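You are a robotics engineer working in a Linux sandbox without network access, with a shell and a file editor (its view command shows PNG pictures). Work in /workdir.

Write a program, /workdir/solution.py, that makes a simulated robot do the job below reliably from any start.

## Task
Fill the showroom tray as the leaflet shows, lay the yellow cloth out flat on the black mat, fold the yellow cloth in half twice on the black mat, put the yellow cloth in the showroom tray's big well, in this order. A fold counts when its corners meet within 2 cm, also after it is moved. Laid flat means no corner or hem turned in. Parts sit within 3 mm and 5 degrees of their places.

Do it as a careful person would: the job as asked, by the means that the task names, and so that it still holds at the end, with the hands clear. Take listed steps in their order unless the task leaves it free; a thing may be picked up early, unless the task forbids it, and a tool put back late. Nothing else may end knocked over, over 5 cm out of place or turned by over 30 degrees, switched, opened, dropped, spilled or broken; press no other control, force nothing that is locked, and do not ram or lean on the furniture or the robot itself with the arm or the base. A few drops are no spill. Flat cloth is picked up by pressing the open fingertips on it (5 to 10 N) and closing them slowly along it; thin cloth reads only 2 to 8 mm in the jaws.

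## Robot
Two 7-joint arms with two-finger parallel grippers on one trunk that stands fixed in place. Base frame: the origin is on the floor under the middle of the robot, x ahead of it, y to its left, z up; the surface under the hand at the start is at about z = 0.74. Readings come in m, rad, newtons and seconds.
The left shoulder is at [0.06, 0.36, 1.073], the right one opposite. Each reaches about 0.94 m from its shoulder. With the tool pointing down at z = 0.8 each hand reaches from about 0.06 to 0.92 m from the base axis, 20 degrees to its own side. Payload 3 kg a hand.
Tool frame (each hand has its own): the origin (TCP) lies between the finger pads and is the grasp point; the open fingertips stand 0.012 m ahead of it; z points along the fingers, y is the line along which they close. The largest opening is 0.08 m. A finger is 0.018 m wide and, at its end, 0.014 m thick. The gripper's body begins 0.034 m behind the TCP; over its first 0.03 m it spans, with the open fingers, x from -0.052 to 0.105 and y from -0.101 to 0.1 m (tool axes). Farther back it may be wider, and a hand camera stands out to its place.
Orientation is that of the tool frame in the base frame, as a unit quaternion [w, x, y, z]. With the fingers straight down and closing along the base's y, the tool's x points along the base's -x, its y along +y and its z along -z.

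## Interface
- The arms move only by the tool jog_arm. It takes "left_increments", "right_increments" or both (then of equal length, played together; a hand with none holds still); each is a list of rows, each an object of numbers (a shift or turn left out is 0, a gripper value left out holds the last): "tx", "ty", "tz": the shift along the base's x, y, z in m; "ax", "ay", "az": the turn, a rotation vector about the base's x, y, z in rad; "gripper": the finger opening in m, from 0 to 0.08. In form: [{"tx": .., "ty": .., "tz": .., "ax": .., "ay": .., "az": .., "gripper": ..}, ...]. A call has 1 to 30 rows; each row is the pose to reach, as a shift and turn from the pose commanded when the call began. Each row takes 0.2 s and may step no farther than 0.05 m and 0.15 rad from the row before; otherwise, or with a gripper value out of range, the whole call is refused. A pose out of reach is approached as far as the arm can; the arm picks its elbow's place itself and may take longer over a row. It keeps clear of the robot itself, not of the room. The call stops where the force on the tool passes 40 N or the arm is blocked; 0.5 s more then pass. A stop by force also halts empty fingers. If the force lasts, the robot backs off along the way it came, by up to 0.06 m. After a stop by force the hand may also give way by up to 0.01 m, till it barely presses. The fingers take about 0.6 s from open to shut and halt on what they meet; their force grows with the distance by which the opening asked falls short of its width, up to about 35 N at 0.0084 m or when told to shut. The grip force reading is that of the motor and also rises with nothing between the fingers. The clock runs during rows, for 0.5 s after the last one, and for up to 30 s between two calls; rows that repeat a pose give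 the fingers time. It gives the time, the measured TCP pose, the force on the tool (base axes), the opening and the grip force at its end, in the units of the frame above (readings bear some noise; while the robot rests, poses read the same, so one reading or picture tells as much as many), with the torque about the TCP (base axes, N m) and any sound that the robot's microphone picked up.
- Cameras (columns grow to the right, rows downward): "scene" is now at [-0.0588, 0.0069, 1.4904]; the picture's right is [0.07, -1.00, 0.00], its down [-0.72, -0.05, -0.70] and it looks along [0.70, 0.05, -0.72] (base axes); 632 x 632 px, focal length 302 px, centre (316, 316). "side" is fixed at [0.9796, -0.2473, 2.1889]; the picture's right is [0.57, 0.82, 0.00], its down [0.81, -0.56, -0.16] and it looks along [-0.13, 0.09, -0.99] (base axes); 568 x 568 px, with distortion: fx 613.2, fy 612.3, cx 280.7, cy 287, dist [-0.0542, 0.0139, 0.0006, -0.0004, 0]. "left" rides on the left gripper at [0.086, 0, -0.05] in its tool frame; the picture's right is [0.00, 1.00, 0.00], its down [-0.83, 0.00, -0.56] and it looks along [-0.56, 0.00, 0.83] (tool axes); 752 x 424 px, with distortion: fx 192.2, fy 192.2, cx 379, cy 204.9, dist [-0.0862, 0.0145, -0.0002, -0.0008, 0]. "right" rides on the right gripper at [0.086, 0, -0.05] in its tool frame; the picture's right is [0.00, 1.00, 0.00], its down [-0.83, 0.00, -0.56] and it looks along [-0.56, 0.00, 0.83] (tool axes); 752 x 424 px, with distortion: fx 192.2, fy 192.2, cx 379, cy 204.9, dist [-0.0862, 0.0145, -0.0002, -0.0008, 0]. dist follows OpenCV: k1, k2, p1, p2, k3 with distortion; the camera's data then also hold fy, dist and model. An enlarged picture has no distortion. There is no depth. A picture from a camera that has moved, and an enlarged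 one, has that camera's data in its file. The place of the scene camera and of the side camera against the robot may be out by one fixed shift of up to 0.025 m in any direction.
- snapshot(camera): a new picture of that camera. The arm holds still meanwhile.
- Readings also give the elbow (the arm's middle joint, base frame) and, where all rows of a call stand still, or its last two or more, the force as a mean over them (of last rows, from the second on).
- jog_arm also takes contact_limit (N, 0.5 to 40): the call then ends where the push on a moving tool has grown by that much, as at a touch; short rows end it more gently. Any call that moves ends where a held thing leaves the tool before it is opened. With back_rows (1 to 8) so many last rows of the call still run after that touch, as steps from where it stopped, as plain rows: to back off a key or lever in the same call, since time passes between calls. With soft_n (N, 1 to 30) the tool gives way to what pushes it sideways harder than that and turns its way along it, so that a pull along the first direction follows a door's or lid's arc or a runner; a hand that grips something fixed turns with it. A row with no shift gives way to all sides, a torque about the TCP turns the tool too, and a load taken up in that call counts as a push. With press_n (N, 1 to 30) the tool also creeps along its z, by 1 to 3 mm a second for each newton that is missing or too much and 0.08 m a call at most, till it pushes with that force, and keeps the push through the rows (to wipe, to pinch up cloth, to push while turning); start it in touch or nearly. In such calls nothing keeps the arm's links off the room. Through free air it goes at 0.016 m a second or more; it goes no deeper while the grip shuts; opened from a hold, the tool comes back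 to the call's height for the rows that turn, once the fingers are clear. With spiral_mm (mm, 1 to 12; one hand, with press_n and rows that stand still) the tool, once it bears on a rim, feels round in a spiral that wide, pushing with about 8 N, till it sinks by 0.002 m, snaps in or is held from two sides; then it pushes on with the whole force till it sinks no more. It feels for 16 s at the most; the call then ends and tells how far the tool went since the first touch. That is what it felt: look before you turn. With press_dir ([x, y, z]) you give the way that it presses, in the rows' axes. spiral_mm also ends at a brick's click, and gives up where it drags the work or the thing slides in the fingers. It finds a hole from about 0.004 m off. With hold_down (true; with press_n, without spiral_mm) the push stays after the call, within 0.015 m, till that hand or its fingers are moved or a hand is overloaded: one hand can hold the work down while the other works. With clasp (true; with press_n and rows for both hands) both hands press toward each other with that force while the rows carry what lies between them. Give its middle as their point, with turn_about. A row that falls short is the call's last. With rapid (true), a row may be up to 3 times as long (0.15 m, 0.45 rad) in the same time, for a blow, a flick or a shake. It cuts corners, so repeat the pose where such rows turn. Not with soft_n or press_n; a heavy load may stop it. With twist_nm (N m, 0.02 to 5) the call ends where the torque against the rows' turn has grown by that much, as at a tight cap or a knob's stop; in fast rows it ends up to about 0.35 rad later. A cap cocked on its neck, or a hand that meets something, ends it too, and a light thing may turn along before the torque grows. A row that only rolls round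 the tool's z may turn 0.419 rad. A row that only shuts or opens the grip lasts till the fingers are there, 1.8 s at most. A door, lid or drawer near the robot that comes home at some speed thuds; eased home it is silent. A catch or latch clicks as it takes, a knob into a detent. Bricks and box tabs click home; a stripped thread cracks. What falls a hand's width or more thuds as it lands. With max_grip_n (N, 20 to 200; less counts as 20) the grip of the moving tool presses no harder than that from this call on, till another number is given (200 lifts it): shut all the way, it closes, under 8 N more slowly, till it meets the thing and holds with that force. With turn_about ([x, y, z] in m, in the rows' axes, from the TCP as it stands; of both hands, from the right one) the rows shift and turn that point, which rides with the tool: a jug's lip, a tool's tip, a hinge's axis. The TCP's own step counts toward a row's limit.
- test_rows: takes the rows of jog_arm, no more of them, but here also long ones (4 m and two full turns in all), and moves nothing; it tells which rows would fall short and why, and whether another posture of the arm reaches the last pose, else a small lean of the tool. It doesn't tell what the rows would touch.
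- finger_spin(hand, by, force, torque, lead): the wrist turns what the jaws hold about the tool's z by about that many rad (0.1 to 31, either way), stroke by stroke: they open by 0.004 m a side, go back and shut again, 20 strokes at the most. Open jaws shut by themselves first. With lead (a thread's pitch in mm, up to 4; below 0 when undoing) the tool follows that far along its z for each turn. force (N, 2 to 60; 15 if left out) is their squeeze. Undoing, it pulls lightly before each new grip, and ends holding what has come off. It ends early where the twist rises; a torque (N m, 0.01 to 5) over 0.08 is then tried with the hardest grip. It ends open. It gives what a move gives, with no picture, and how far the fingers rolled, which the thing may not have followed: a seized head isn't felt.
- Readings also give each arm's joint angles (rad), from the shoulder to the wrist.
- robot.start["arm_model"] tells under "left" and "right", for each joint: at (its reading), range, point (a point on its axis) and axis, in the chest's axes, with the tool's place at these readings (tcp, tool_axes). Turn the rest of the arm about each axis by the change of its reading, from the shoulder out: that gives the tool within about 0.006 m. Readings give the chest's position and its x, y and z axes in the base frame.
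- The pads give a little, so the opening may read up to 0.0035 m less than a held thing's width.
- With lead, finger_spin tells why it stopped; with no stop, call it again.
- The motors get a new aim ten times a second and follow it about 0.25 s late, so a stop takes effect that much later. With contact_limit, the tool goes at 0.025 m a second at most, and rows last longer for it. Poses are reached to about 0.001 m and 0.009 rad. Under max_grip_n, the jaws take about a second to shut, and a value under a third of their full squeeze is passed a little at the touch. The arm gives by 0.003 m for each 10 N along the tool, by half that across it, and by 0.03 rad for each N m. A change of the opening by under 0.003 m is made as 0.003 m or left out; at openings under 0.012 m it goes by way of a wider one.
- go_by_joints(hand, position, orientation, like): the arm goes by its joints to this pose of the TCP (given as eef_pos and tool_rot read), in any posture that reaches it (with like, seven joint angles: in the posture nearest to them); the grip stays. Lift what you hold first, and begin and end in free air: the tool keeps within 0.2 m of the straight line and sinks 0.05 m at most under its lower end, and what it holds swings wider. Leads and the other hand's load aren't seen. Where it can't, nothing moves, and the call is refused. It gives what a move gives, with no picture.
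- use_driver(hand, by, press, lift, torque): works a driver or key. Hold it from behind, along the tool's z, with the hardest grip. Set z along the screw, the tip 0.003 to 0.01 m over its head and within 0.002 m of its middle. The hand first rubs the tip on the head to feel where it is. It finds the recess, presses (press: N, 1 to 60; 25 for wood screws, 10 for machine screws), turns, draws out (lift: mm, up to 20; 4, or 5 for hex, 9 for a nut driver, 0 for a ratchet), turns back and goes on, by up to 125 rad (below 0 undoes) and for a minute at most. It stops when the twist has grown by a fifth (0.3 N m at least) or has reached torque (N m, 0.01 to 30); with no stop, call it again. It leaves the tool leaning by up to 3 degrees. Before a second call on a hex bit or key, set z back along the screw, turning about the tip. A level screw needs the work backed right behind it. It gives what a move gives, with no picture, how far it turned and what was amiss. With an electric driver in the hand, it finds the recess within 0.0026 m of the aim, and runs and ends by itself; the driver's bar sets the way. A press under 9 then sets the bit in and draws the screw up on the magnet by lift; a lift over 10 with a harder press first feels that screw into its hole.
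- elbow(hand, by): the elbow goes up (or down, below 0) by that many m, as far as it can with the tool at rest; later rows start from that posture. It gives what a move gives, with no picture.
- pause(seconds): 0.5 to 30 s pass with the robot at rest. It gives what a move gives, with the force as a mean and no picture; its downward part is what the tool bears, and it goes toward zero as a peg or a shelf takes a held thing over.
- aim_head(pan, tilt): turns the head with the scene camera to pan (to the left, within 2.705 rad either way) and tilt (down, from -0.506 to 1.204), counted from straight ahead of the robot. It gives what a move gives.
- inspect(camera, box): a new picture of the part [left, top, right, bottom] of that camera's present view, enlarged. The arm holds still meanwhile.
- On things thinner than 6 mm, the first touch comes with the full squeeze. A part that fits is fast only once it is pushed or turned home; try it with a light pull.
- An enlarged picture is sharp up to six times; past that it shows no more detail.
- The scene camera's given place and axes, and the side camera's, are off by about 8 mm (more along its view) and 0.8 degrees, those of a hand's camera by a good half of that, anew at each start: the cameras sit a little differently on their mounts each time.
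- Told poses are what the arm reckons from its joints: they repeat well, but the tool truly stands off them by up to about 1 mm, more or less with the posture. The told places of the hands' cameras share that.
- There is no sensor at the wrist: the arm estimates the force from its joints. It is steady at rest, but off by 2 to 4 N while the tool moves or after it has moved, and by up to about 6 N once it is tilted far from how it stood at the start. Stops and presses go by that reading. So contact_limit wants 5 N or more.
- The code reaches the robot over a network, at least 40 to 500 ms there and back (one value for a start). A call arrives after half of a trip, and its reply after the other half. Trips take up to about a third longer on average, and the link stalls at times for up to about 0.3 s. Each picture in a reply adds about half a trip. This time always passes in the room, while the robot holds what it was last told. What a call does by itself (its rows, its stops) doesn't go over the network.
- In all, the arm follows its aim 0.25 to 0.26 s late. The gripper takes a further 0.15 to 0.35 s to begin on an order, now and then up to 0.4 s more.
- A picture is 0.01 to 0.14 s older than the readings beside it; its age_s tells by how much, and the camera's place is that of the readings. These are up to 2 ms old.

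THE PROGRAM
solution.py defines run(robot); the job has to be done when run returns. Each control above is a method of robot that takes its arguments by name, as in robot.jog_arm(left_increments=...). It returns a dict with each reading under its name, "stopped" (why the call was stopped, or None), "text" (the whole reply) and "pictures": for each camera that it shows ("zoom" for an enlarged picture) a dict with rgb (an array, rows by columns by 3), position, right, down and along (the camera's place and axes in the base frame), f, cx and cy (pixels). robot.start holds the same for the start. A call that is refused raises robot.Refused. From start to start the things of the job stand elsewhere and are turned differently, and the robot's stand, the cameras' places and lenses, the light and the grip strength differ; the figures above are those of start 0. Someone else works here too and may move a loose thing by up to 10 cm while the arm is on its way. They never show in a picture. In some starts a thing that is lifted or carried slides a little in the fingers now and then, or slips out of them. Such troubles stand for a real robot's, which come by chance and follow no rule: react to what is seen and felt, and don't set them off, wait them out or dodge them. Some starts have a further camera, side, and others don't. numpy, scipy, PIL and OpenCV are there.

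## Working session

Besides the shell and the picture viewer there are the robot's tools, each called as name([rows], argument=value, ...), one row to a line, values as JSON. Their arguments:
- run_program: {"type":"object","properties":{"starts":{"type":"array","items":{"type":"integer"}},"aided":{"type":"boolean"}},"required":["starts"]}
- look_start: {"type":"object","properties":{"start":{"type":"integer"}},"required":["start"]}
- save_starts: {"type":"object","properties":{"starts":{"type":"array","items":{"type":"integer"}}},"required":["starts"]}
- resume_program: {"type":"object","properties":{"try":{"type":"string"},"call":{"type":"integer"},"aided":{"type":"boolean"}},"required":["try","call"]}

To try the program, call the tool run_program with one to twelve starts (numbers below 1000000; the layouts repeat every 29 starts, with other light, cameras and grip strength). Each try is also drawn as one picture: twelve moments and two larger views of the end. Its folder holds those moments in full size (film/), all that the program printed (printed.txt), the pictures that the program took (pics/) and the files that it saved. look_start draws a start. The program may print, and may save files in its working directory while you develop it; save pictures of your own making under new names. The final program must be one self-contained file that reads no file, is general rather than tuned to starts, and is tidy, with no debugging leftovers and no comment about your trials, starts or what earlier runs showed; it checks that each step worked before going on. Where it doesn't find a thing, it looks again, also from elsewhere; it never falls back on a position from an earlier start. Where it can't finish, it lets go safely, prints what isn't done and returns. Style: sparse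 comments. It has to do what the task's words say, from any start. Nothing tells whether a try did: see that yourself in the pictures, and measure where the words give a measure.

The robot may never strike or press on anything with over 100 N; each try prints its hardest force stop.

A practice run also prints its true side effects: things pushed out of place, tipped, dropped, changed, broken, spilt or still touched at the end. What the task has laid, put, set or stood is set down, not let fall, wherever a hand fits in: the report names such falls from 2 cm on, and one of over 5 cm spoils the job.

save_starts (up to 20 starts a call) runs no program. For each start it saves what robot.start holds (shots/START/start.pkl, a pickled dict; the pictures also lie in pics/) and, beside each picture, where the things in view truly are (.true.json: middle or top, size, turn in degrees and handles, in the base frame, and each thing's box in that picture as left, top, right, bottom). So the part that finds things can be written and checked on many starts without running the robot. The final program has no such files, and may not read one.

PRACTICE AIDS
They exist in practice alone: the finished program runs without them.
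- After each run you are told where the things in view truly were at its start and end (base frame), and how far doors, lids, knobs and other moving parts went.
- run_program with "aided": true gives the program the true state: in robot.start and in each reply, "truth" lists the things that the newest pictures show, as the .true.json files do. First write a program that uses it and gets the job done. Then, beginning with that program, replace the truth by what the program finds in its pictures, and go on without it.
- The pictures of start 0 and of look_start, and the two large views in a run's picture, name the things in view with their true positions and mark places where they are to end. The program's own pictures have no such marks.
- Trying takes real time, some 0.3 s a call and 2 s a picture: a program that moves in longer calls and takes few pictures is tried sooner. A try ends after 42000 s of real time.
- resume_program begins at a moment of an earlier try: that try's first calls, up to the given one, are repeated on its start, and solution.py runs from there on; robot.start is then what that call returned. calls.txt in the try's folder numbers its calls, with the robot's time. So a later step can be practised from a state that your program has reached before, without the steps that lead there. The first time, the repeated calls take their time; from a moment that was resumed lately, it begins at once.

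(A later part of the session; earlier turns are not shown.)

View /workdir/tmp/m1.png

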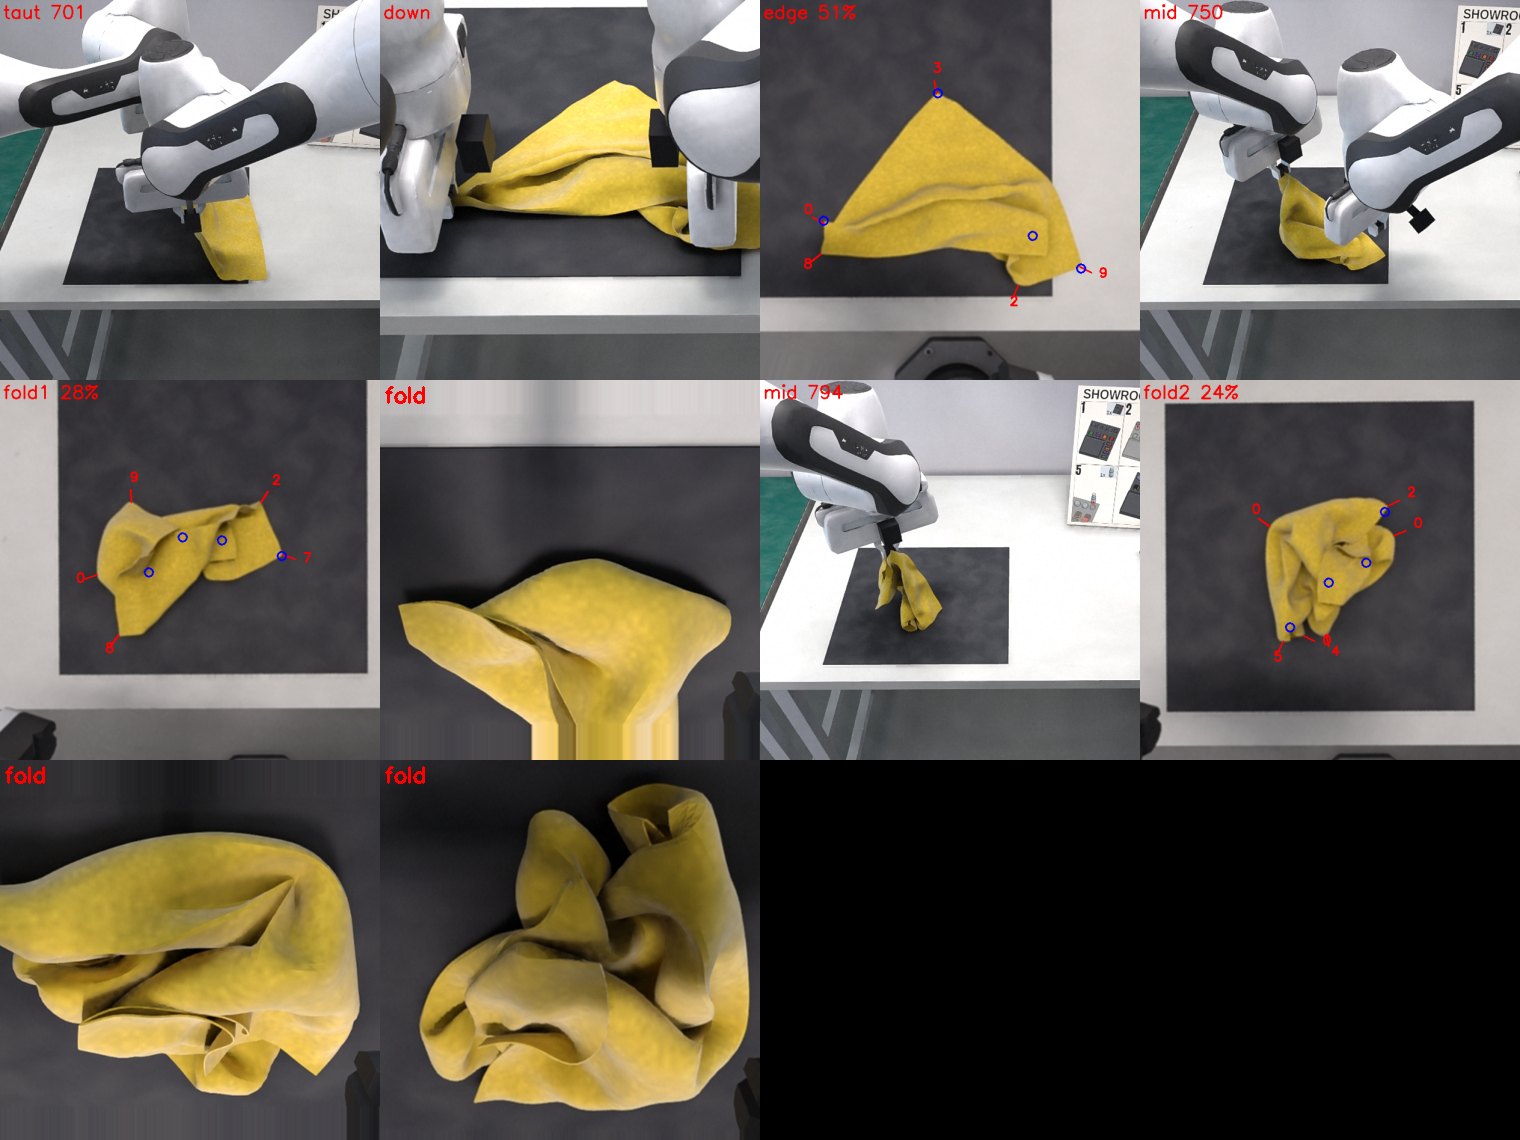

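```bash
cd /workdir && ls -la . src dev && wc -l src/*.py && cat src/a_core.py
```

```text
.:
total 152
drwxr-xr-x 10 agent agent   4096 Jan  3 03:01 .
drwxr-xr-x 22 root  root    4096 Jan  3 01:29 ..
drwxr-xr-x  2 agent agent   4096 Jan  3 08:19 __pycache__
drwxr-xr-x  2 agent agent   4096 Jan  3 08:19 dev
drwxr-xr-x  2 agent agent   4096 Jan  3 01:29 pics
drwxr-xr-x 55 agent agent   4096 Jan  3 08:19 runs
drwxr-xr-x 31 agent agent   4096 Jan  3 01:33 shots
-rw-r--r--  1 agent agent 110615 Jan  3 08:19 solution.py
drwxr-xr-x  2 agent agent   4096 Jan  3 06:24 src
drwxr-xr-x  3 agent agent   4096 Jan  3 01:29 start0
drwxr-xr-x  2 agent agent   4096 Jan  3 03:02 tmp

dev:
total 276
drwxr-xr-x  2 agent agent  4096 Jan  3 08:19 .
drwxr-xr-x 10 agent agent  4096 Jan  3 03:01 ..
-rw-r--r--  1 agent agent  2807 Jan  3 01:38 base.py
-rw-r--r--  1 agent agent   927 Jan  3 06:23 bases.py
-rw-r--r--  1 agent agent 10177 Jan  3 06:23 bases_data.py
-rw-r--r--  1 agent agent  1836 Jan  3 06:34 c1.py
-rw-r--r--  1 agent agent   618 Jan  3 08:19 c10.py
-rw-r--r--  1 agent agent  2696 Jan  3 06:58 c2.py
-rw-r--r--  1 agent agent  2826 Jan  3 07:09 c3.py
-rw-r--r--  1 agent agent   578 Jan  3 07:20 c4.py
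-rw-r--r--  1 agent agent   925 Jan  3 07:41 c5.py
-rw-r--r--  1 agent agent  2558 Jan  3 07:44 c6.py
-rw-r--r--  1 agent agent   953 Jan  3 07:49 c7.py
-rw-r--r--  1 agent agent   637 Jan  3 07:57 c8.py
-rw-r--r--  1 agent agent   305 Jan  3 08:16 c9.py
-rw-r--r--  1 agent agent 11213 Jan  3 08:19 cl.py
-rw-r--r--  1 agent agent   632 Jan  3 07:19 crop.py
-rw-r--r--  1 agent agent  1770 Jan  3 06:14 dbg.py
-rw-r--r--  1 agent agent  2498 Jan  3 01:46 e1.py
-rw-r--r--  1 agent agent  1418 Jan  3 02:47 e10.py
-rw-r--r--  1 agent agent  1615 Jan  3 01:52 e2.py
-rw-r--r--  1 agent agent  1154 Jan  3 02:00 e3.py
-rw-r--r--  1 agent agent  1651 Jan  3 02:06 e4.py
-rw-r--r--  1 agent agent   474 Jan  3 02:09 e5.py
-rw-r--r--  1 agent agent  1599 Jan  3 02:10 e6.py
-rw-r--r--  1 agent agent  1507 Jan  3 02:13 e7.py
-rw-r--r--  1 agent agent  1484 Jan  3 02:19 e8.py
-rw-r--r--  1 agent agent  1668 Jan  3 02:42 e9.py
-rw-r--r--  1 agent agent   970 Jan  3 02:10 exp.py
-rw-r--r--  1 agent agent  1145 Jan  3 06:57 heaps.py
-rw-r--r--  1 agent agent  4165 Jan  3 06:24 hooks.py
-rwxr-xr-x  1 agent agent   256 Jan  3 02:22 last.sh
-rw-r--r--  1 agent agent  1470 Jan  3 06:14 m_fall.py
-rw-r--r--  1 agent agent   560 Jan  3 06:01 m_tray.py
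-rwxr-xr-x  1 agent agent   186 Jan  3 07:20 mk.sh
-rw-r--r--  1 agent agent   670 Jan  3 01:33 mont.py
-rw-r--r--  1 agent agent  1651 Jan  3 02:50 off.py
-rwxr-xr-x  1 agent agent   177 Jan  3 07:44 r.sh
-rw-r--r--  1 agent agent  1088 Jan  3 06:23 res.py
-rw-r--r--  1 agent agent   607 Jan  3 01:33 summ.py
-rw-r--r--  1 agent agent  2576 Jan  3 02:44 t1.py
-rw-r--r--  1 agent agent  1204 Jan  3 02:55 t10.py
-rw-r--r--  1 agent agent  1461 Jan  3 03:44 t11.py
-rw-r--r--  1 agent agent   587 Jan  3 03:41 t12.py
-rw-r--r--  1 agent agent   864 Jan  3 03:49 t13.py
-rw-r--r--  1 agent agent   565 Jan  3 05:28 t14.py
-rw-r--r--  1 agent agent   532 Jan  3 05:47 t15.py
-rw-r--r--  1 agent agent   684 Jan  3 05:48 t16.py
-rw-r--r--  1 agent agent  1150 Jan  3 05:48 t17.py
-rw-r--r--  1 agent agent  1543 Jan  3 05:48 t18.py
-rw-r--r--  1 agent agent  2683 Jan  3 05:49 t19.py
-rw-r--r--  1 agent agent  1038 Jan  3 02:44 t2.py
-rw-r--r--  1 agent agent   890 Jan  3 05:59 t20.py
-rw-r--r--  1 agent agent  1056 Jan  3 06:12 t21.py
-rw-r--r--  1 agent agent   638 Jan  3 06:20 t22.py
-rw-r--r--  1 agent agent  2061 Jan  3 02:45 t3.py
-rw-r--r--  1 agent agent  1572 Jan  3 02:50 t4.py
-rw-r--r--  1 agent agent  1966 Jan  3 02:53 t5.py
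-rw-r--r--  1 agent agent   757 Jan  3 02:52 t6.py
-rw-r--r--  1 agent agent  1667 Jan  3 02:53 t7.py
-rw-r--r--  1 agent agent   919 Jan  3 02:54 t8.py
-rw-r--r--  1 agent agent   561 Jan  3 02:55 t9.py
-rw-r--r--  1 agent agent   263 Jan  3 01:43 truth.py
-rw-r--r--  1 agent agent   632 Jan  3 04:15 vw.py

src:
total 96
drwxr-xr-x  2 agent agent  4096 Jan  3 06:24 .
drwxr-xr-x 10 agent agent  4096 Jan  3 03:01 ..
-rw-r--r--  1 agent agent 11990 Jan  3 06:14 a_core.py
-rw-r--r--  1 agent agent 22613 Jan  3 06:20 b_see.py
-rw-r--r--  1 agent agent 16243 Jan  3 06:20 c_room.py
-rw-r--r--  1 agent agent 24269 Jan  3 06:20 d_tray.py
-rw-r--r--  1 agent agent  6161 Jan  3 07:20 e_cloth.py
-rw-r--r--  1 agent agent   308 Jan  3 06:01 f_main.py
  323 src/a_core.py
  442 src/b_see.py
  306 src/c_room.py
  444 src/d_tray.py
  115 src/e_cloth.py
   13 src/f_main.py
 1643 total
"""Fill the showroom tray, lay the cloth flat, fold it twice and put it in the big well."""
import collections
import copy
import itertools
import math

import cv2
import numpy as np
from scipy import ndimage, optimize
from scipy.spatial.transform import Rotation

UP = np.array([0.0, 0.0, 1.0])
TIP = 0.012


class Trouble(Exception):
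    """A step failed and could not be made good."""


def norm(v):
    return float(np.linalg.norm(v))


def unit(v):
    return np.asarray(v, float) / max(norm(v), 1e-12)


def wrap(a, period=2 * math.pi):
    return (a + period / 2) % period - period / 2


def heading(v):
    return math.atan2(v[1], v[0])


def along(a):
    return np.array([math.cos(a), math.sin(a)])


def perp(v):
    return np.array([-v[1], v[0]])


def at(xy, z):
    return np.array([xy[0], xy[1], z], float)


def lattice(*axes):
    return np.array(list(itertools.product(*axes)), float)


def rot_z(a):
    c, s = math.cos(a), math.sin(a)
    return np.array([[c, -s, 0], [s, c, 0], [0, 0, 1.0]])


def rot_vec(v):
    return cv2.Rodrigues(np.asarray(v, float))[0]


def tool_rot(angles):
    """Yaw of the camera side, pitch of the fingers toward that side, roll along the jaws."""
    euler = np.reshape(angles, (-1, 3)) * [1, -1, 1] + [0, 0, math.pi]
    return Rotation.from_euler('ZYX', euler).as_matrix().reshape(*np.shape(angles), 3)


def row_count(change, speed):
    return max(1, math.ceil(max(norm(change[:3]) / (0.2 * speed), np.abs(change[3:]).sum() / 0.135)))


def raised(pose, by):
    return pose + np.array([0, 0, by, 0, 0, 0])


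def level(pose, z):
    return raised(pose, z - pose[2])


def tool_angles(rot, near_yaw):
    yaw = math.atan2(rot[1, 0], rot[0, 0])
    return np.array([near_yaw + wrap(yaw - near_yaw), math.asin(np.clip(rot[2, 0], -1, 1)),
                     math.atan2(-rot[2, 1], -rot[2, 2])])


# ---------------------------------------------------------------- arms

class Arm:
    def __init__(self, rig, name):
        self.rig, self.name = rig, name
        self.side = 1 if name == 'left' else -1
        model = rig.robot.start['arm_model'][name]
        points = np.array(model['point'])
        self.shoulder = points[0] + rig.robot.start['chest position']
        self.stretch = norm(points[3] - points[0]) + norm(points[4] - points[3])
        tool_z = np.array(model['tool_axes'])[:, 2]
        hand = np.array(model['tcp']) - points[5]
        self.hand_length = abs(float(hand @ tool_z))
        self.hand_offset = math.sqrt(hand @ hand - self.hand_length ** 2)
        self.angles = np.array([self.side * math.pi, 0, 0])
        self.opening = 0.08

    def read(self, key):
        return self.rig.last[f'{self.name}_{key}']

    @property
    def pos(self):
        return np.array(self.read('eef_pos'))

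    @property
    def rot(self):
        w, x, y, z = self.read('tool_rot')
        return Rotation.from_quat([x, y, z, w]).as_matrix()

    @property
    def width(self):
        return self.read('grip_width')

    @property
    def pose(self):
        return np.r_[self.pos, self.angles]

    @property
    def lost(self):
        """Whether the last move ended because the held thing left this hand."""
        reason = self.rig.last['stopped'] or ''
        return 'left the tool' in reason and f'{self.name} hand' in reason

    def azimuth(self, p):
        out = np.asarray(p)[..., :2] - self.shoulder[:2]
        return np.arctan2(out[..., 1], out[..., 0])

    def wrist(self, poses):
        axis = tool_rot(poses[..., 3:])[..., 2]
        back = poses[..., :3] - self.hand_length * axis
        out = back - self.shoulder
        out = out - (out * axis).sum(-1, keepdims=True) * axis
        return back - self.hand_offset * out / np.linalg.norm(out, axis=-1, keepdims=True)

    def slack(self, poses):
        """Reach to spare at these poses (position and angles), in m; below 0 also past the wrist's range."""
        poses = np.asarray(poses, float)
        turn = self.side * (poses[..., 3] - self.azimuth(poses))
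        spare = self.stretch - np.linalg.norm(self.wrist(poses) - self.shoulder, axis=-1)
        return np.where((turn < -0.35) | (turn > 5.0), -1.0, spare)

    def unwrap(self, poses):
        """The same poses, their yaws turned into the wrist's range."""
        poses = np.array(poses, float)
        azimuth = self.azimuth(poses)
        poses[..., 3] = azimuth + self.side * ((self.side * (poses[..., 3] - azimuth) + 0.8) % (2 * math.pi) - 0.8)
        return poses

    def settle(self, pose):
        """Go to a pose in free air by the joints, into the plain elbow-up posture."""
        p, angles, azimuth = pose[:3], pose[3:], self.azimuth(pose)
        x, y, z, w = Rotation.from_matrix(tool_rot(angles)).as_quat()
        like = [-self.side * azimuth, 0.6, 0, 1.6, 0, 1.0, self.side * (angles[0] - azimuth) - math.pi]
        reply = self.rig.robot.go_by_joints(hand=self.name, position=[float(v) for v in p],
                                            orientation=[w, x, y, z], like=[float(v) for v in like])
        self.angles = np.array(angles, float)
        self.rig.note(reply)

    def go(self, *stops, **options):
        return self.rig.go({self: stops}, **options)

    def grip(self, opening, rows=3, **options):
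        self.opening = opening
        return self.rig.jog({self: [{'gripper': opening}] * rows}, **options)


class Rig:
    def __init__(self, robot):
        self.robot = robot
        self.last = robot.start
        self.left, self.right = Arm(self, 'left'), Arm(self, 'right')
        self.arms = (self.left, self.right)
        self.note(robot.start)
        self.head = Camera(self, 'scene')
        for arm in self.arms:
            arm.camera = Camera(self, arm.name, arm)

    def note(self, reply):
        self.last = reply
        for arm in self.arms:
            arm.angles = tool_angles(arm.rot, arm.angles[0])
        return reply

    def other(self, arm):
        return self.left if arm is self.right else self.right

    def jog(self, rows, **options):
        return self.note(self.robot.jog_arm(**{f'{a.name}_increments': r for a, r in rows.items()}, **options))

    def pause(self, seconds):
        self.note(self.robot.pause(seconds=seconds))

    def go(self, stops, speed=0.22, opening=None, **options):
        """Move each arm through its poses, in step with the other; tell whether they got there."""
        path = {arm: [arm.pose] for arm in stops}
        for ends in zip(*stops.values()):
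            count = max(row_count(end - path[arm][-1], speed) for arm, end in zip(stops, ends))
            for arm, end in zip(stops, ends):
                path[arm] += list(np.linspace(path[arm][-1], end, count + 1)[1:])
        total = len(next(iter(path.values()))) - 1
        done = 0
        while done < total:
            count = min(30, total - done)
            while any(abs(path[a][done + k][3] - path[a][done][3]) > 2.6 for a in path for k in range(count + 1)):
                count -= 1
            rows = {arm: self.rows(arm, path[arm][done:done + count + 1], opening) for arm in path}
            reply = self.jog(rows, **options)
            if reply['stopped'] or 'out of reach' in reply['text']:
                return False
            done += count
        return True

    @staticmethod
    def rows(arm, poses, opening):
        p0, r0 = arm.pos, arm.rot
        shift_lag = poses[0][:3] - p0
        turn_lag = Rotation.from_matrix(tool_rot(poses[0][3:]) @ r0.T).as_rotvec()
        if opening is not None:
            arm.opening = opening
        rows = []
        for k, pose in enumerate(poses[1:], 1):
            caught = min(1.0, k * 0.004 / max(norm(shift_lag), 1e-9), k * 0.01 / max(norm(turn_lag), 1e-9))
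            shift = pose[:3] - p0 - (1 - caught) * shift_lag
            turn = Rotation.from_matrix(tool_rot(pose[3:]) @ r0.T @ rot_vec((caught - 1) * turn_lag)).as_rotvec()
            row = dict(zip(('tx', 'ty', 'tz', 'ax', 'ay', 'az'), map(float, np.r_[shift, turn])))
            if opening is not None:
                row['gripper'] = float(opening)
            rows.append(row)
        return rows


# ---------------------------------------------------------------- cameras

class View:
    """One picture; its camera's told place is corrected by that camera's mount error."""

    def __init__(self, data, camera):
        self.rgb, self.camera = data['rgb'], camera
        self.told_pos = np.array(data['position'], float)
        u, _, vt = np.linalg.svd(np.array([data['right'], data['down'], data['along']], float).T)
        self.told_rot = u @ vt
        self.focal = np.array([data['f'], data.get('fy', data['f'])])
        self.centre = np.array([data['cx'], data['cy']]) - 0.5
        self.dist = np.array(data['dist'], float) if 'dist' in data else None
        self.size = np.array(self.rgb.shape[1::-1])
        self.hands = {arm.name: (arm.pos, arm.rot, arm.width) for arm in camera.rig.arms}
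        self.tints = {}

    def pose(self):
        mount = self.camera.mount
        return self.told_pos + self.told_rot @ mount[:3], self.told_rot @ rot_vec(mount[3:])

    @property
    def eye(self):
        return self.pose()[0]

    def project(self, points):
        pos, rot = self.pose()
        q = (np.asarray(points, float) - pos) @ rot
        xy = q[..., :2] / np.maximum(q[..., 2:], 1e-3)
        if self.dist is not None:
            k1, k2, p1, p2, k3 = self.dist
            x, y = xy[..., 0], xy[..., 1]
            r2 = x * x + y * y
            k = 1 + r2 * (k1 + r2 * (k2 + r2 * k3))
            xy = np.stack([x * k + 2 * p1 * x * y + p2 * (r2 + 2 * x * x),
                           y * k + p1 * (r2 + 2 * y * y) + 2 * p2 * x * y], -1)
        return xy * self.focal + self.centre

    def rays(self, pixels):
        pixels = np.asarray(pixels, float)
        xy = ((pixels - self.centre) / self.focal).reshape(-1, 1, 2)
        if self.dist is not None:
            xy = cv2.undistortPointsIter(xy, np.eye(3), self.dist, None, None,
                                         (cv2.TERM_CRITERIA_COUNT, 30, 0))
        return (np.c_[xy.reshape(-1, 2), np.ones(len(xy))] @ self.pose()[1].T).reshape(*pixels.shape[:-1], 3)

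    def on_plane(self, pixels, z):
        pos, rays = self.eye, self.rays(pixels)
        return pos + rays * (z - pos[2]) / rays[..., 2:]

    def sees(self, pixels, margin=0):
        return np.all((pixels >= margin) & (pixels <= self.size - 1 - margin), -1)


class Camera:
    def __init__(self, rig, name, arm=None):
        self.rig, self.name, self.arm = rig, name, arm
        self.mount = np.zeros(6)
        self.gain = np.ones(3)
        pictures = rig.robot.start['pictures']
        self.whole = View(pictures[name], self) if name in pictures else None

    def snap(self):
        self.whole = View(self.rig.robot.snapshot(camera=self.name)['pictures'][self.name], self)
        return self.whole

    def expected(self):
        """The last whole view, moved to where the camera is now."""
        view = copy.copy(self.whole or self.snap())
        if self.arm:
            pos, rot, _ = view.hands[self.name]
            turn = self.arm.rot @ rot.T
            view.told_pos, view.told_rot = self.arm.pos + turn @ (view.told_pos - pos), turn @ view.told_rot
        return view

    def zoom(self, points):
        """An enlarged picture that holds these points."""
        view = self.expected()
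        pixels = np.clip(view.project(np.reshape(points, (-1, 3))), 0, view.size)
        half = np.maximum(np.ptp(pixels, axis=0) / 2, view.size / 14)
        middle = np.clip((pixels.max(0) + pixels.min(0)) / 2, view.size / 14, view.size * 13 / 14)
        box = np.r_[np.maximum(middle - half, 0), np.minimum(middle + half, view.size)]
        reply = self.rig.robot.inspect(camera=self.name, box=[int(v) for v in box])
        return View(reply['pictures']['zoom'], self)


def cube(centre, half):
    return np.asarray(centre) + np.array(list(itertools.product((-1, 1), repeat=3))) * half
```

```bash
cd /workdir && cat src/e_cloth.py src/f_main.py dev/mk.sh dev/r.sh dev/hooks.py dev/res.py dev/dbg.py
```

```text
# ---------------------------------------------------------------- seeing the cloth

SIDE, CELL = 0.27, 0.001
Tip = collections.namedtuple('Tip', 'pos inward angle merit')


class Outline:
    """The rim of the yellow area that a view shows on the table, anticlockwise in steps of a millimetre."""

    def __init__(self, view, z, middle, half):
        grid = mesh(middle - half, middle + half, CELL)
        pixels = view.project(np.dstack([grid, np.full(grid.shape[:2], z)]))
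        shown = view.sees(pixels, 1) & (sample(hand_mask(view), pixels) == 0)
        mask = ((sample(tint(view, 'yellow'), pixels) > 0.5) & shown).astype(np.uint8)
        mask = cv2.morphologyEx(mask, cv2.MORPH_CLOSE, np.ones((3, 3), np.uint8))
        rims = cv2.findContours(mask, cv2.RETR_EXTERNAL, cv2.CHAIN_APPROX_NONE)[0]
        rim = max(rims, key=cv2.contourArea, default=np.zeros((1, 1, 2), np.int32))
        self.area = cv2.contourArea(rim) * CELL ** 2
        self.points, self.tips, self.whole = grid[rim[:, 0, 1], rim[:, 0, 0]], [], False
        if self.area < 0.002:
            return
        loop = np.r_[self.points, self.points[:1]]
        run = np.r_[0, np.cumsum(np.linalg.norm(np.diff(ndimage.gaussian_filter1d(loop, 1, axis=0), axis=0), axis=1))]
        self.points = np.stack([np.interp(np.arange(0, run[-1], CELL), run, loop[:, k]) for k in range(2)], -1)
        sure = ndimage.binary_erosion(shown, iterations=3)
        self.open = sure[tuple(((self.points - grid[0, 0]) / CELL).round().astype(int).T)]
        self.whole = self.open.mean() > 0.98
        self.tips = [self.tip(k) for k in self.bends() if self.open[self.around(k, -12, 12)].all()]

    @property
    def middle(self):
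        return (self.points.min(0) + self.points.max(0)) / 2

    def around(self, k, first, last):
        return np.arange(k + first, k + last + 1) % len(self.points)

    def bends(self):
        back, ahead = (np.roll(self.points, n, axis=0) - self.points for n in (14, -14))
        turn = np.arctan2(ahead[:, 0] * back[:, 1] - ahead[:, 1] * back[:, 0], -(ahead * back).sum(1))
        return np.flatnonzero((turn > 0.6) & (turn == ndimage.maximum_filter1d(turn, 25, mode='wrap')))

    def tip(self, k):
        """A bend of the rim, with a merit that tells how much it looks like one of the cloth's own corners."""
        sides, rough = [], 0.0
        for first, last in ((3, 28), (-28, -3)):
            points = self.points[self.around(k, first, last)]
            _, spread, axes = np.linalg.svd(points - points.mean(0))
            sides.append(axes[0] * np.sign(axes[0] @ (points.mean(0) - self.points[k])))
            rough += spread[1] / 5
        angle = math.acos(np.clip(sides[0] @ sides[1], -1, 1))
        merit = math.exp(-((angle - QUARTER) / 0.3) ** 2 - (rough / 0.002) ** 2)
        return Tip(self.points[k], unit(sides[0] + sides[1]), angle, merit)


# ---------------------------------------------------------------- handling the cloth

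class Hands:
    def __init__(self, room):
        self.room, self.rig = room, room.rig
        self.surface = room.table + 0.002
        self.where = room.mat.pos[:2]

    def look(self, arm=None):
        """The cloth's outline from straight above, clear of the fingers."""
        room, arm = self.room, arm or self.rig.left
        other = self.rig.other(arm)
        other.go(raised(other.pose, max(0.0, self.surface + 0.12 - other.pos[2])), np.r_[room.berth(other), other.angles[0], 0, 0], speed=0.24)
        for _ in range(3):
            yaw = arm.azimuth(self.where)
            eye = at(self.where - 0.1 * along(yaw), self.surface + 0.35)
            room.travel(arm, np.r_[eye - tool_rot([yaw, 0.6, 0]) @ LENS_PLACE, yaw, 0.6, 0], 0.08)
            view = arm.camera.zoom(cube(at(self.where, self.surface), [0.22, 0.24, 0]))
            cloth = Outline(view, self.surface + 0.002, self.where, 0.33)
            self.where = cloth.middle
            if cloth.whole:
                return cloth
        return cloth

    def pose(self, arm, spot, across, spare=0.012):
        """The most upright pose with the fingertips on this spot and the jaws along that direction, or None."""
        yaw, pitch = lattice(heading(across) + np.array([QUARTER, -QUARTER]), (0, 0.15, 0.3, 0.45, 0.6)).T
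        ahead = 0.006 * pitch * np.cos(pitch) - TIP * np.sin(pitch)
        poses = arm.unwrap(np.c_[spot[0] + ahead * np.cos(yaw), spot[1] + ahead * np.sin(yaw),
                                 self.surface + 0.0015 + 0.009 * np.sin(pitch) + TIP * np.cos(pitch), yaw, pitch, 0 * yaw])
        turn = arm.side * (poses[:, 3] - arm.azimuth(spot))
        cost = np.where(arm.slack(poses) > spare, pitch + 0.1 * np.abs(turn - 2.0), np.inf)
        return poses[np.argmin(cost)] if np.isfinite(cost.min()) else None

    def press(self, arms, openings, force=7):
        for arm in arms:
            arm.opening = openings[-1]
        return self.rig.jog({arm: [{'gripper': float(w)} for w in openings] for arm in arms},
                            press_n=force, press_dir=[0, 0, -1], max_grip_n=200)

    def pinch(self, poses, opening=0.055):
        """From just above, press the open fingertips on the cloth and close them; tell whether all hands have it."""
        self.rig.go({arm: [raised(pose, 0.025)] for arm, pose in poses.items()}, opening=opening)
        self.rig.go({arm: [raised(pose, 0.003)] for arm, pose in poses.items()}, speed=0.04)
        self.press(poses, [opening] * 4)
        if self.press(poses, np.r_[np.arange(opening, 0, -0.005)[1:], 0, 0, 0])['stopped']:
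            self.press(poses, [0] * 4)
        self.rig.go({arm: [raised(arm.pose, 0.015)] for arm in poses}, speed=0.05)
        return all(map(self.holds, poses))

    @staticmethod
    def holds(arm):
        return 0.0008 < arm.width < 0.02

    def unpinch(self, arms, opening=0.05):
        self.rig.go({arm: [level(arm.pose, self.surface + TIP + 0.004)] for arm in arms}, speed=0.04)
        self.press(arms, [0, 0, 0], 5)
        self.press(arms, np.r_[np.linspace(0.012, opening, 7), opening], 5)
        self.rig.go({arm: [raised(arm.pose, 0.02), raised(arm.pose, 0.1)] for arm in arms}, speed=0.1)


# ---------------------------------------------------------------- the job

def fill_tray(room):
    room.find_tray()
    room.find_leaflet()
    missing = room.survey(STOCK)
    if missing:
        raise Trouble('not all parts were found')
    room.calibrate()
    room.find_mat()
    Filler(room).fill()
#!/bin/bash
cd /workdir; cat src/*.py dev/dbg.py dev/hooks.py dev/bases_data.py dev/res.py $(for j in $@; do echo dev/$j.py; done) > solution.py; python3 -m py_compile solution.py; date
#!/bin/bash
cd /workdir; date; r=$(ls -d runs/* | tail -1); echo $r; grep -v 'as much as was asked' $r/log.txt | cut -c1-200; tail -n 1 $r/calls.txt; cp $r/sheet.png tmp/m1.png

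VIEWS = []; SPY = []
def _hook(name):
    plain = getattr(Camera, name)
    def f(self, *a, **k):
        v = plain(self, *a, **k)
        import inspect as _i
        VIEWS.append((_i.stack()[1].function + '/' + _i.stack()[2].function + '@%.0f' % SPY[0].t, pack_view(v, SPY[0].things)))
        return v
    setattr(Camera, name, f)
_hook('snap'); _hook('zoom')
def true_of(part):
    c = [t for t in SPY[0].things if t['name'].endswith(part.kind.name) and (part.colour not in ORDER or t['name'].startswith(part.colour))]
    return min(c, key=lambda t: norm(np.array(t['centre']) - part.pos)) if c else None
def vs(part):
    t = true_of(part)
    if not t: return 'no truth s%.2f' % part.support
    return 'err %s yaw %.0f tilt %.0f/%s s%.2f' % (np.round((part.pos - t['centre']) * 1000, 1), 0 if part.kind.round else math.degrees(wrap(part.yaw - math.radians(t['yaw']))), math.degrees(math.acos(min(1, part.rot[2, 2]))), t.get('tilt'), part.support)
def note(tag, *a):
    t = '%.0f' % SPY[0].t
    if tag == 'move':
        m = a[0]
        print(t, 'MOVE', m.arm.name, m.part, m.part.pos[:2], 'yaw %.1f' % m.hands[0][1][3], 'pitch', m.hands[0][1][4], m.hands[1][1][4], '->', m.hands[1][1][:4])
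    elif tag == 'in hand':
        print(t, '  hand: shift', np.round((a[1].pos - a[0].pos) @ a[2].rot * 1000, 1), vs(a[1]), 'w', a[2].width, 'TRUE slide', true_of(a[0]) and np.round((true_of(a[0])['centre'] - a[0].pos) * 1000))
    elif tag == 'tray':
        w = [x for x in SPY[0].things if 'well' in x['name']]
        print(t, '  TRAY seen-old', np.round((a[0].pos - a[1].pos) * 1000, 1), 'yaw', round(a[0].yaw, 4), round(a[1].yaw, 4), 's%.2f' % a[0].support, 'seen-true', w and np.round((a[0].pos - w[0]['top']) * 1000, 1))
    elif tag == 'check':
        print(t, '  check', a[0], np.round(np.array(mismatch(*a)) * [1000, 57], 1), vs(a[0]))
    elif tag == 'set down':
        tr = true_of(a[0])
        print(t, '  down:', np.round(np.array(a[2]) * [1000, 57], 1), vs(a[0]), 'true-goal', tr and np.round((tr['centre'] - a[1].pos) * 1000, 1), tr and tr['yaw'])
    else:
        print(t, ' ', tag, *a)
def guarded(robot, job):
    import sys, traceback
    robot = Spy(robot); SPY.append(robot); out = sys.stdout; sys.stdout = open('log.txt', 'w', buffering=1); end = 'ok'
    try:
        end = job(robot)
    except Exception as e:
        traceback.print_exc(file=sys.stdout); end = repr(e)[:200]
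    sys.stdout = out; print(end)
    pickle.dump(VIEWS, open('views.pkl', 'wb'))
SHOTS = []
def shot(tag, room, c=None):
    c = room.mat.pos * [1, 0.5, 1] + [0, 0, 0.08] if c is None else c
    v = room.rig.head.zoom(cube(c, [0.2, 0.3, 0.14])); im = v.rgb[..., ::-1].copy()
    cv2.putText(im, '%s %.0f' % (tag, SPY[0].t), (5, 30), 0, 1.0, (0, 0, 255), 2); SHOTS.append(im); sheet()
    print('%.0f' % SPY[0].t, tag, np.round(SPY[0].own() * 1000).astype(int).tolist(), SPY[0].cloth['lies_open'], 'w', [a.width for a in room.rig.arms])
def top(tag, o, v=None):
    v = v or LAST[0]; c = o.middle; g = mesh(c - 0.22, c + 0.22, 0.0007)[::-1, ::-1]
    im = sample(v.rgb, v.project(np.dstack([g, np.full(g.shape[:2], 0.744)])))[..., ::-1].copy()
    f = lambda p: (int((c[1] + 0.22 - p[1]) / 0.0007), int((c[0] + 0.22 - p[0]) / 0.0007))
    for t in o.tips: cv2.line(im, f(t.pos), f(t.pos - 0.015 * t.inward), (0, 0, 255), 2); cv2.putText(im, '%.0f' % (t.merit * 10), f(t.pos - 0.025 * t.inward), 0, 0.7, (0, 0, 255), 2)
    for k, p in enumerate(SPY[0].own()): cv2.circle(im, f(p), 7, (255, 0, 0), 2)
    cv2.putText(im, '%s %.0f%%' % (tag, 100 * o.area / 0.0729), (5, 30), 0, 1.0, (0, 0, 255), 2); SHOTS.append(im); sheet()
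LAST = [None]
_oi = Outline.__init__
def _oi2(self, view, *a, **k): LAST[0] = view; _oi(self, view, *a, **k)
Outline.__init__ = _oi2
def sheet(w=380, cols=4):
    ims = []
    for i in SHOTS:
        k = w / max(i.shape[:2]); i = cv2.resize(i, None, fx=k, fy=k, interpolation=cv2.INTER_AREA)[:w, :w]
        ims.append(cv2.copyMakeBorder(i, 0, w - i.shape[0], 0, w - i.shape[1], 0))
    ims += [0 * ims[0]] * (-len(ims) % cols)
    cv2.imwrite('sheet.png', np.vstack([np.hstack(ims[k:k + cols]) for k in range(0, len(ims), cols)]))

def resumed(robot, base):
    """A Room for a resumed try, from the truth and the mounts that the base try found."""
    import os
    first = pickle.load(open('/workdir/shots/%d/start.pkl' % (base % 29), 'rb')) if False else None
    for k, v in BASES[base]['start'].items(): robot.start.setdefault(k, v)
    robot.start.setdefault('pictures', {})
    rig = Rig(robot); room = Room(rig); B = BASES[base]
    for arm in rig.arms:
        j = arm.read('joint angles'); want = arm.azimuth(arm.pos) + arm.side * (j[6] + math.pi)
        arm.angles[0] = want + wrap(arm.angles[0] - want)
    for cam in (rig.head, rig.left.camera, rig.right.camera):
        cam.mount, cam.gain = map(np.array, B['cams'][cam.name])
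    well = np.array(B['well']); room.tray = Thing(tray_kind([]), None, well); room.mat = Thing(MAT, None, well + [0.092, 0.575, -0.006])
    room.leaflet = np.array(B['leaflet'][0]), np.array(B['leaflet'][1])
    room.parts = [Thing(PACK, 'red', well, 0)]
    room.parts = [g for step in Filler(room).steps for g in step]
    for p in room.parts: p.placed = p
    return room


# ---- practice helpers
import pickle
np.set_printoptions(precision=4, suppress=True, linewidth=170)
def truth(reply, name):
    return [t for t in reply.get('truth', []) if name in t['name']]
def say(tag, arm):
    print(tag, arm.rig.last['time_s'], arm.pos, np.round(arm.angles, 2), 'F', arm.read('ft_force'), 'w', arm.width, arm.rig.last['stopped'])
class Spy:
    """Keeps the newest truth."""
    def __init__(s, robot):
        s._r = robot; s.cloth = None; s.things = []; s.t = 0
        s._see(robot.start)
    def _see(s, r):
        if isinstance(r, dict) and r.get('time_s'): s.t = r['time_s']
        if isinstance(r, dict) and r.get('truth') and r.get('pictures'):
            s.things = r['truth']
            c = truth(r, 'cloth')
            if c: s.cloth = c[0]
    def __getattr__(s, k):
        v = getattr(s._r, k)
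        if k in ('start', 'Refused'): return v
        def f(**kw):
            r = v(**kw); s._see(r)
            if k in ('jog_arm', 'go_by_joints', 'elbow'):
                ex = [l for l in r['text'].split('\n') if not l.startswith(('left_', 'right_', 'time_s', 'chest', 'head pan', 'left joints allow', 'right joints allow', 'stops so far', 'hardest press'))]
                if ex: print('   [%s]' % r['time_s'], ' | '.join(ex)[:300])
            return r
        return f
    def own(s): return np.array(s.cloth['own_corners'])
    def tell(s, tag): print(tag, s.cloth['own_corners'], s.cloth['lies_open'], s.cloth['top_z'])
def pack_view(v, things=None):
    d = {k: x for k, x in vars(v).items() if k not in ('camera', 'tints', 'rgb', 'hidden')}
    d['png'] = cv2.imencode('.png', v.rgb)[1]; d['name'] = v.camera.name; d['mount'] = v.camera.mount.copy(); d['gain'] = v.camera.gain.copy(); d['things'] = things
    return d
```

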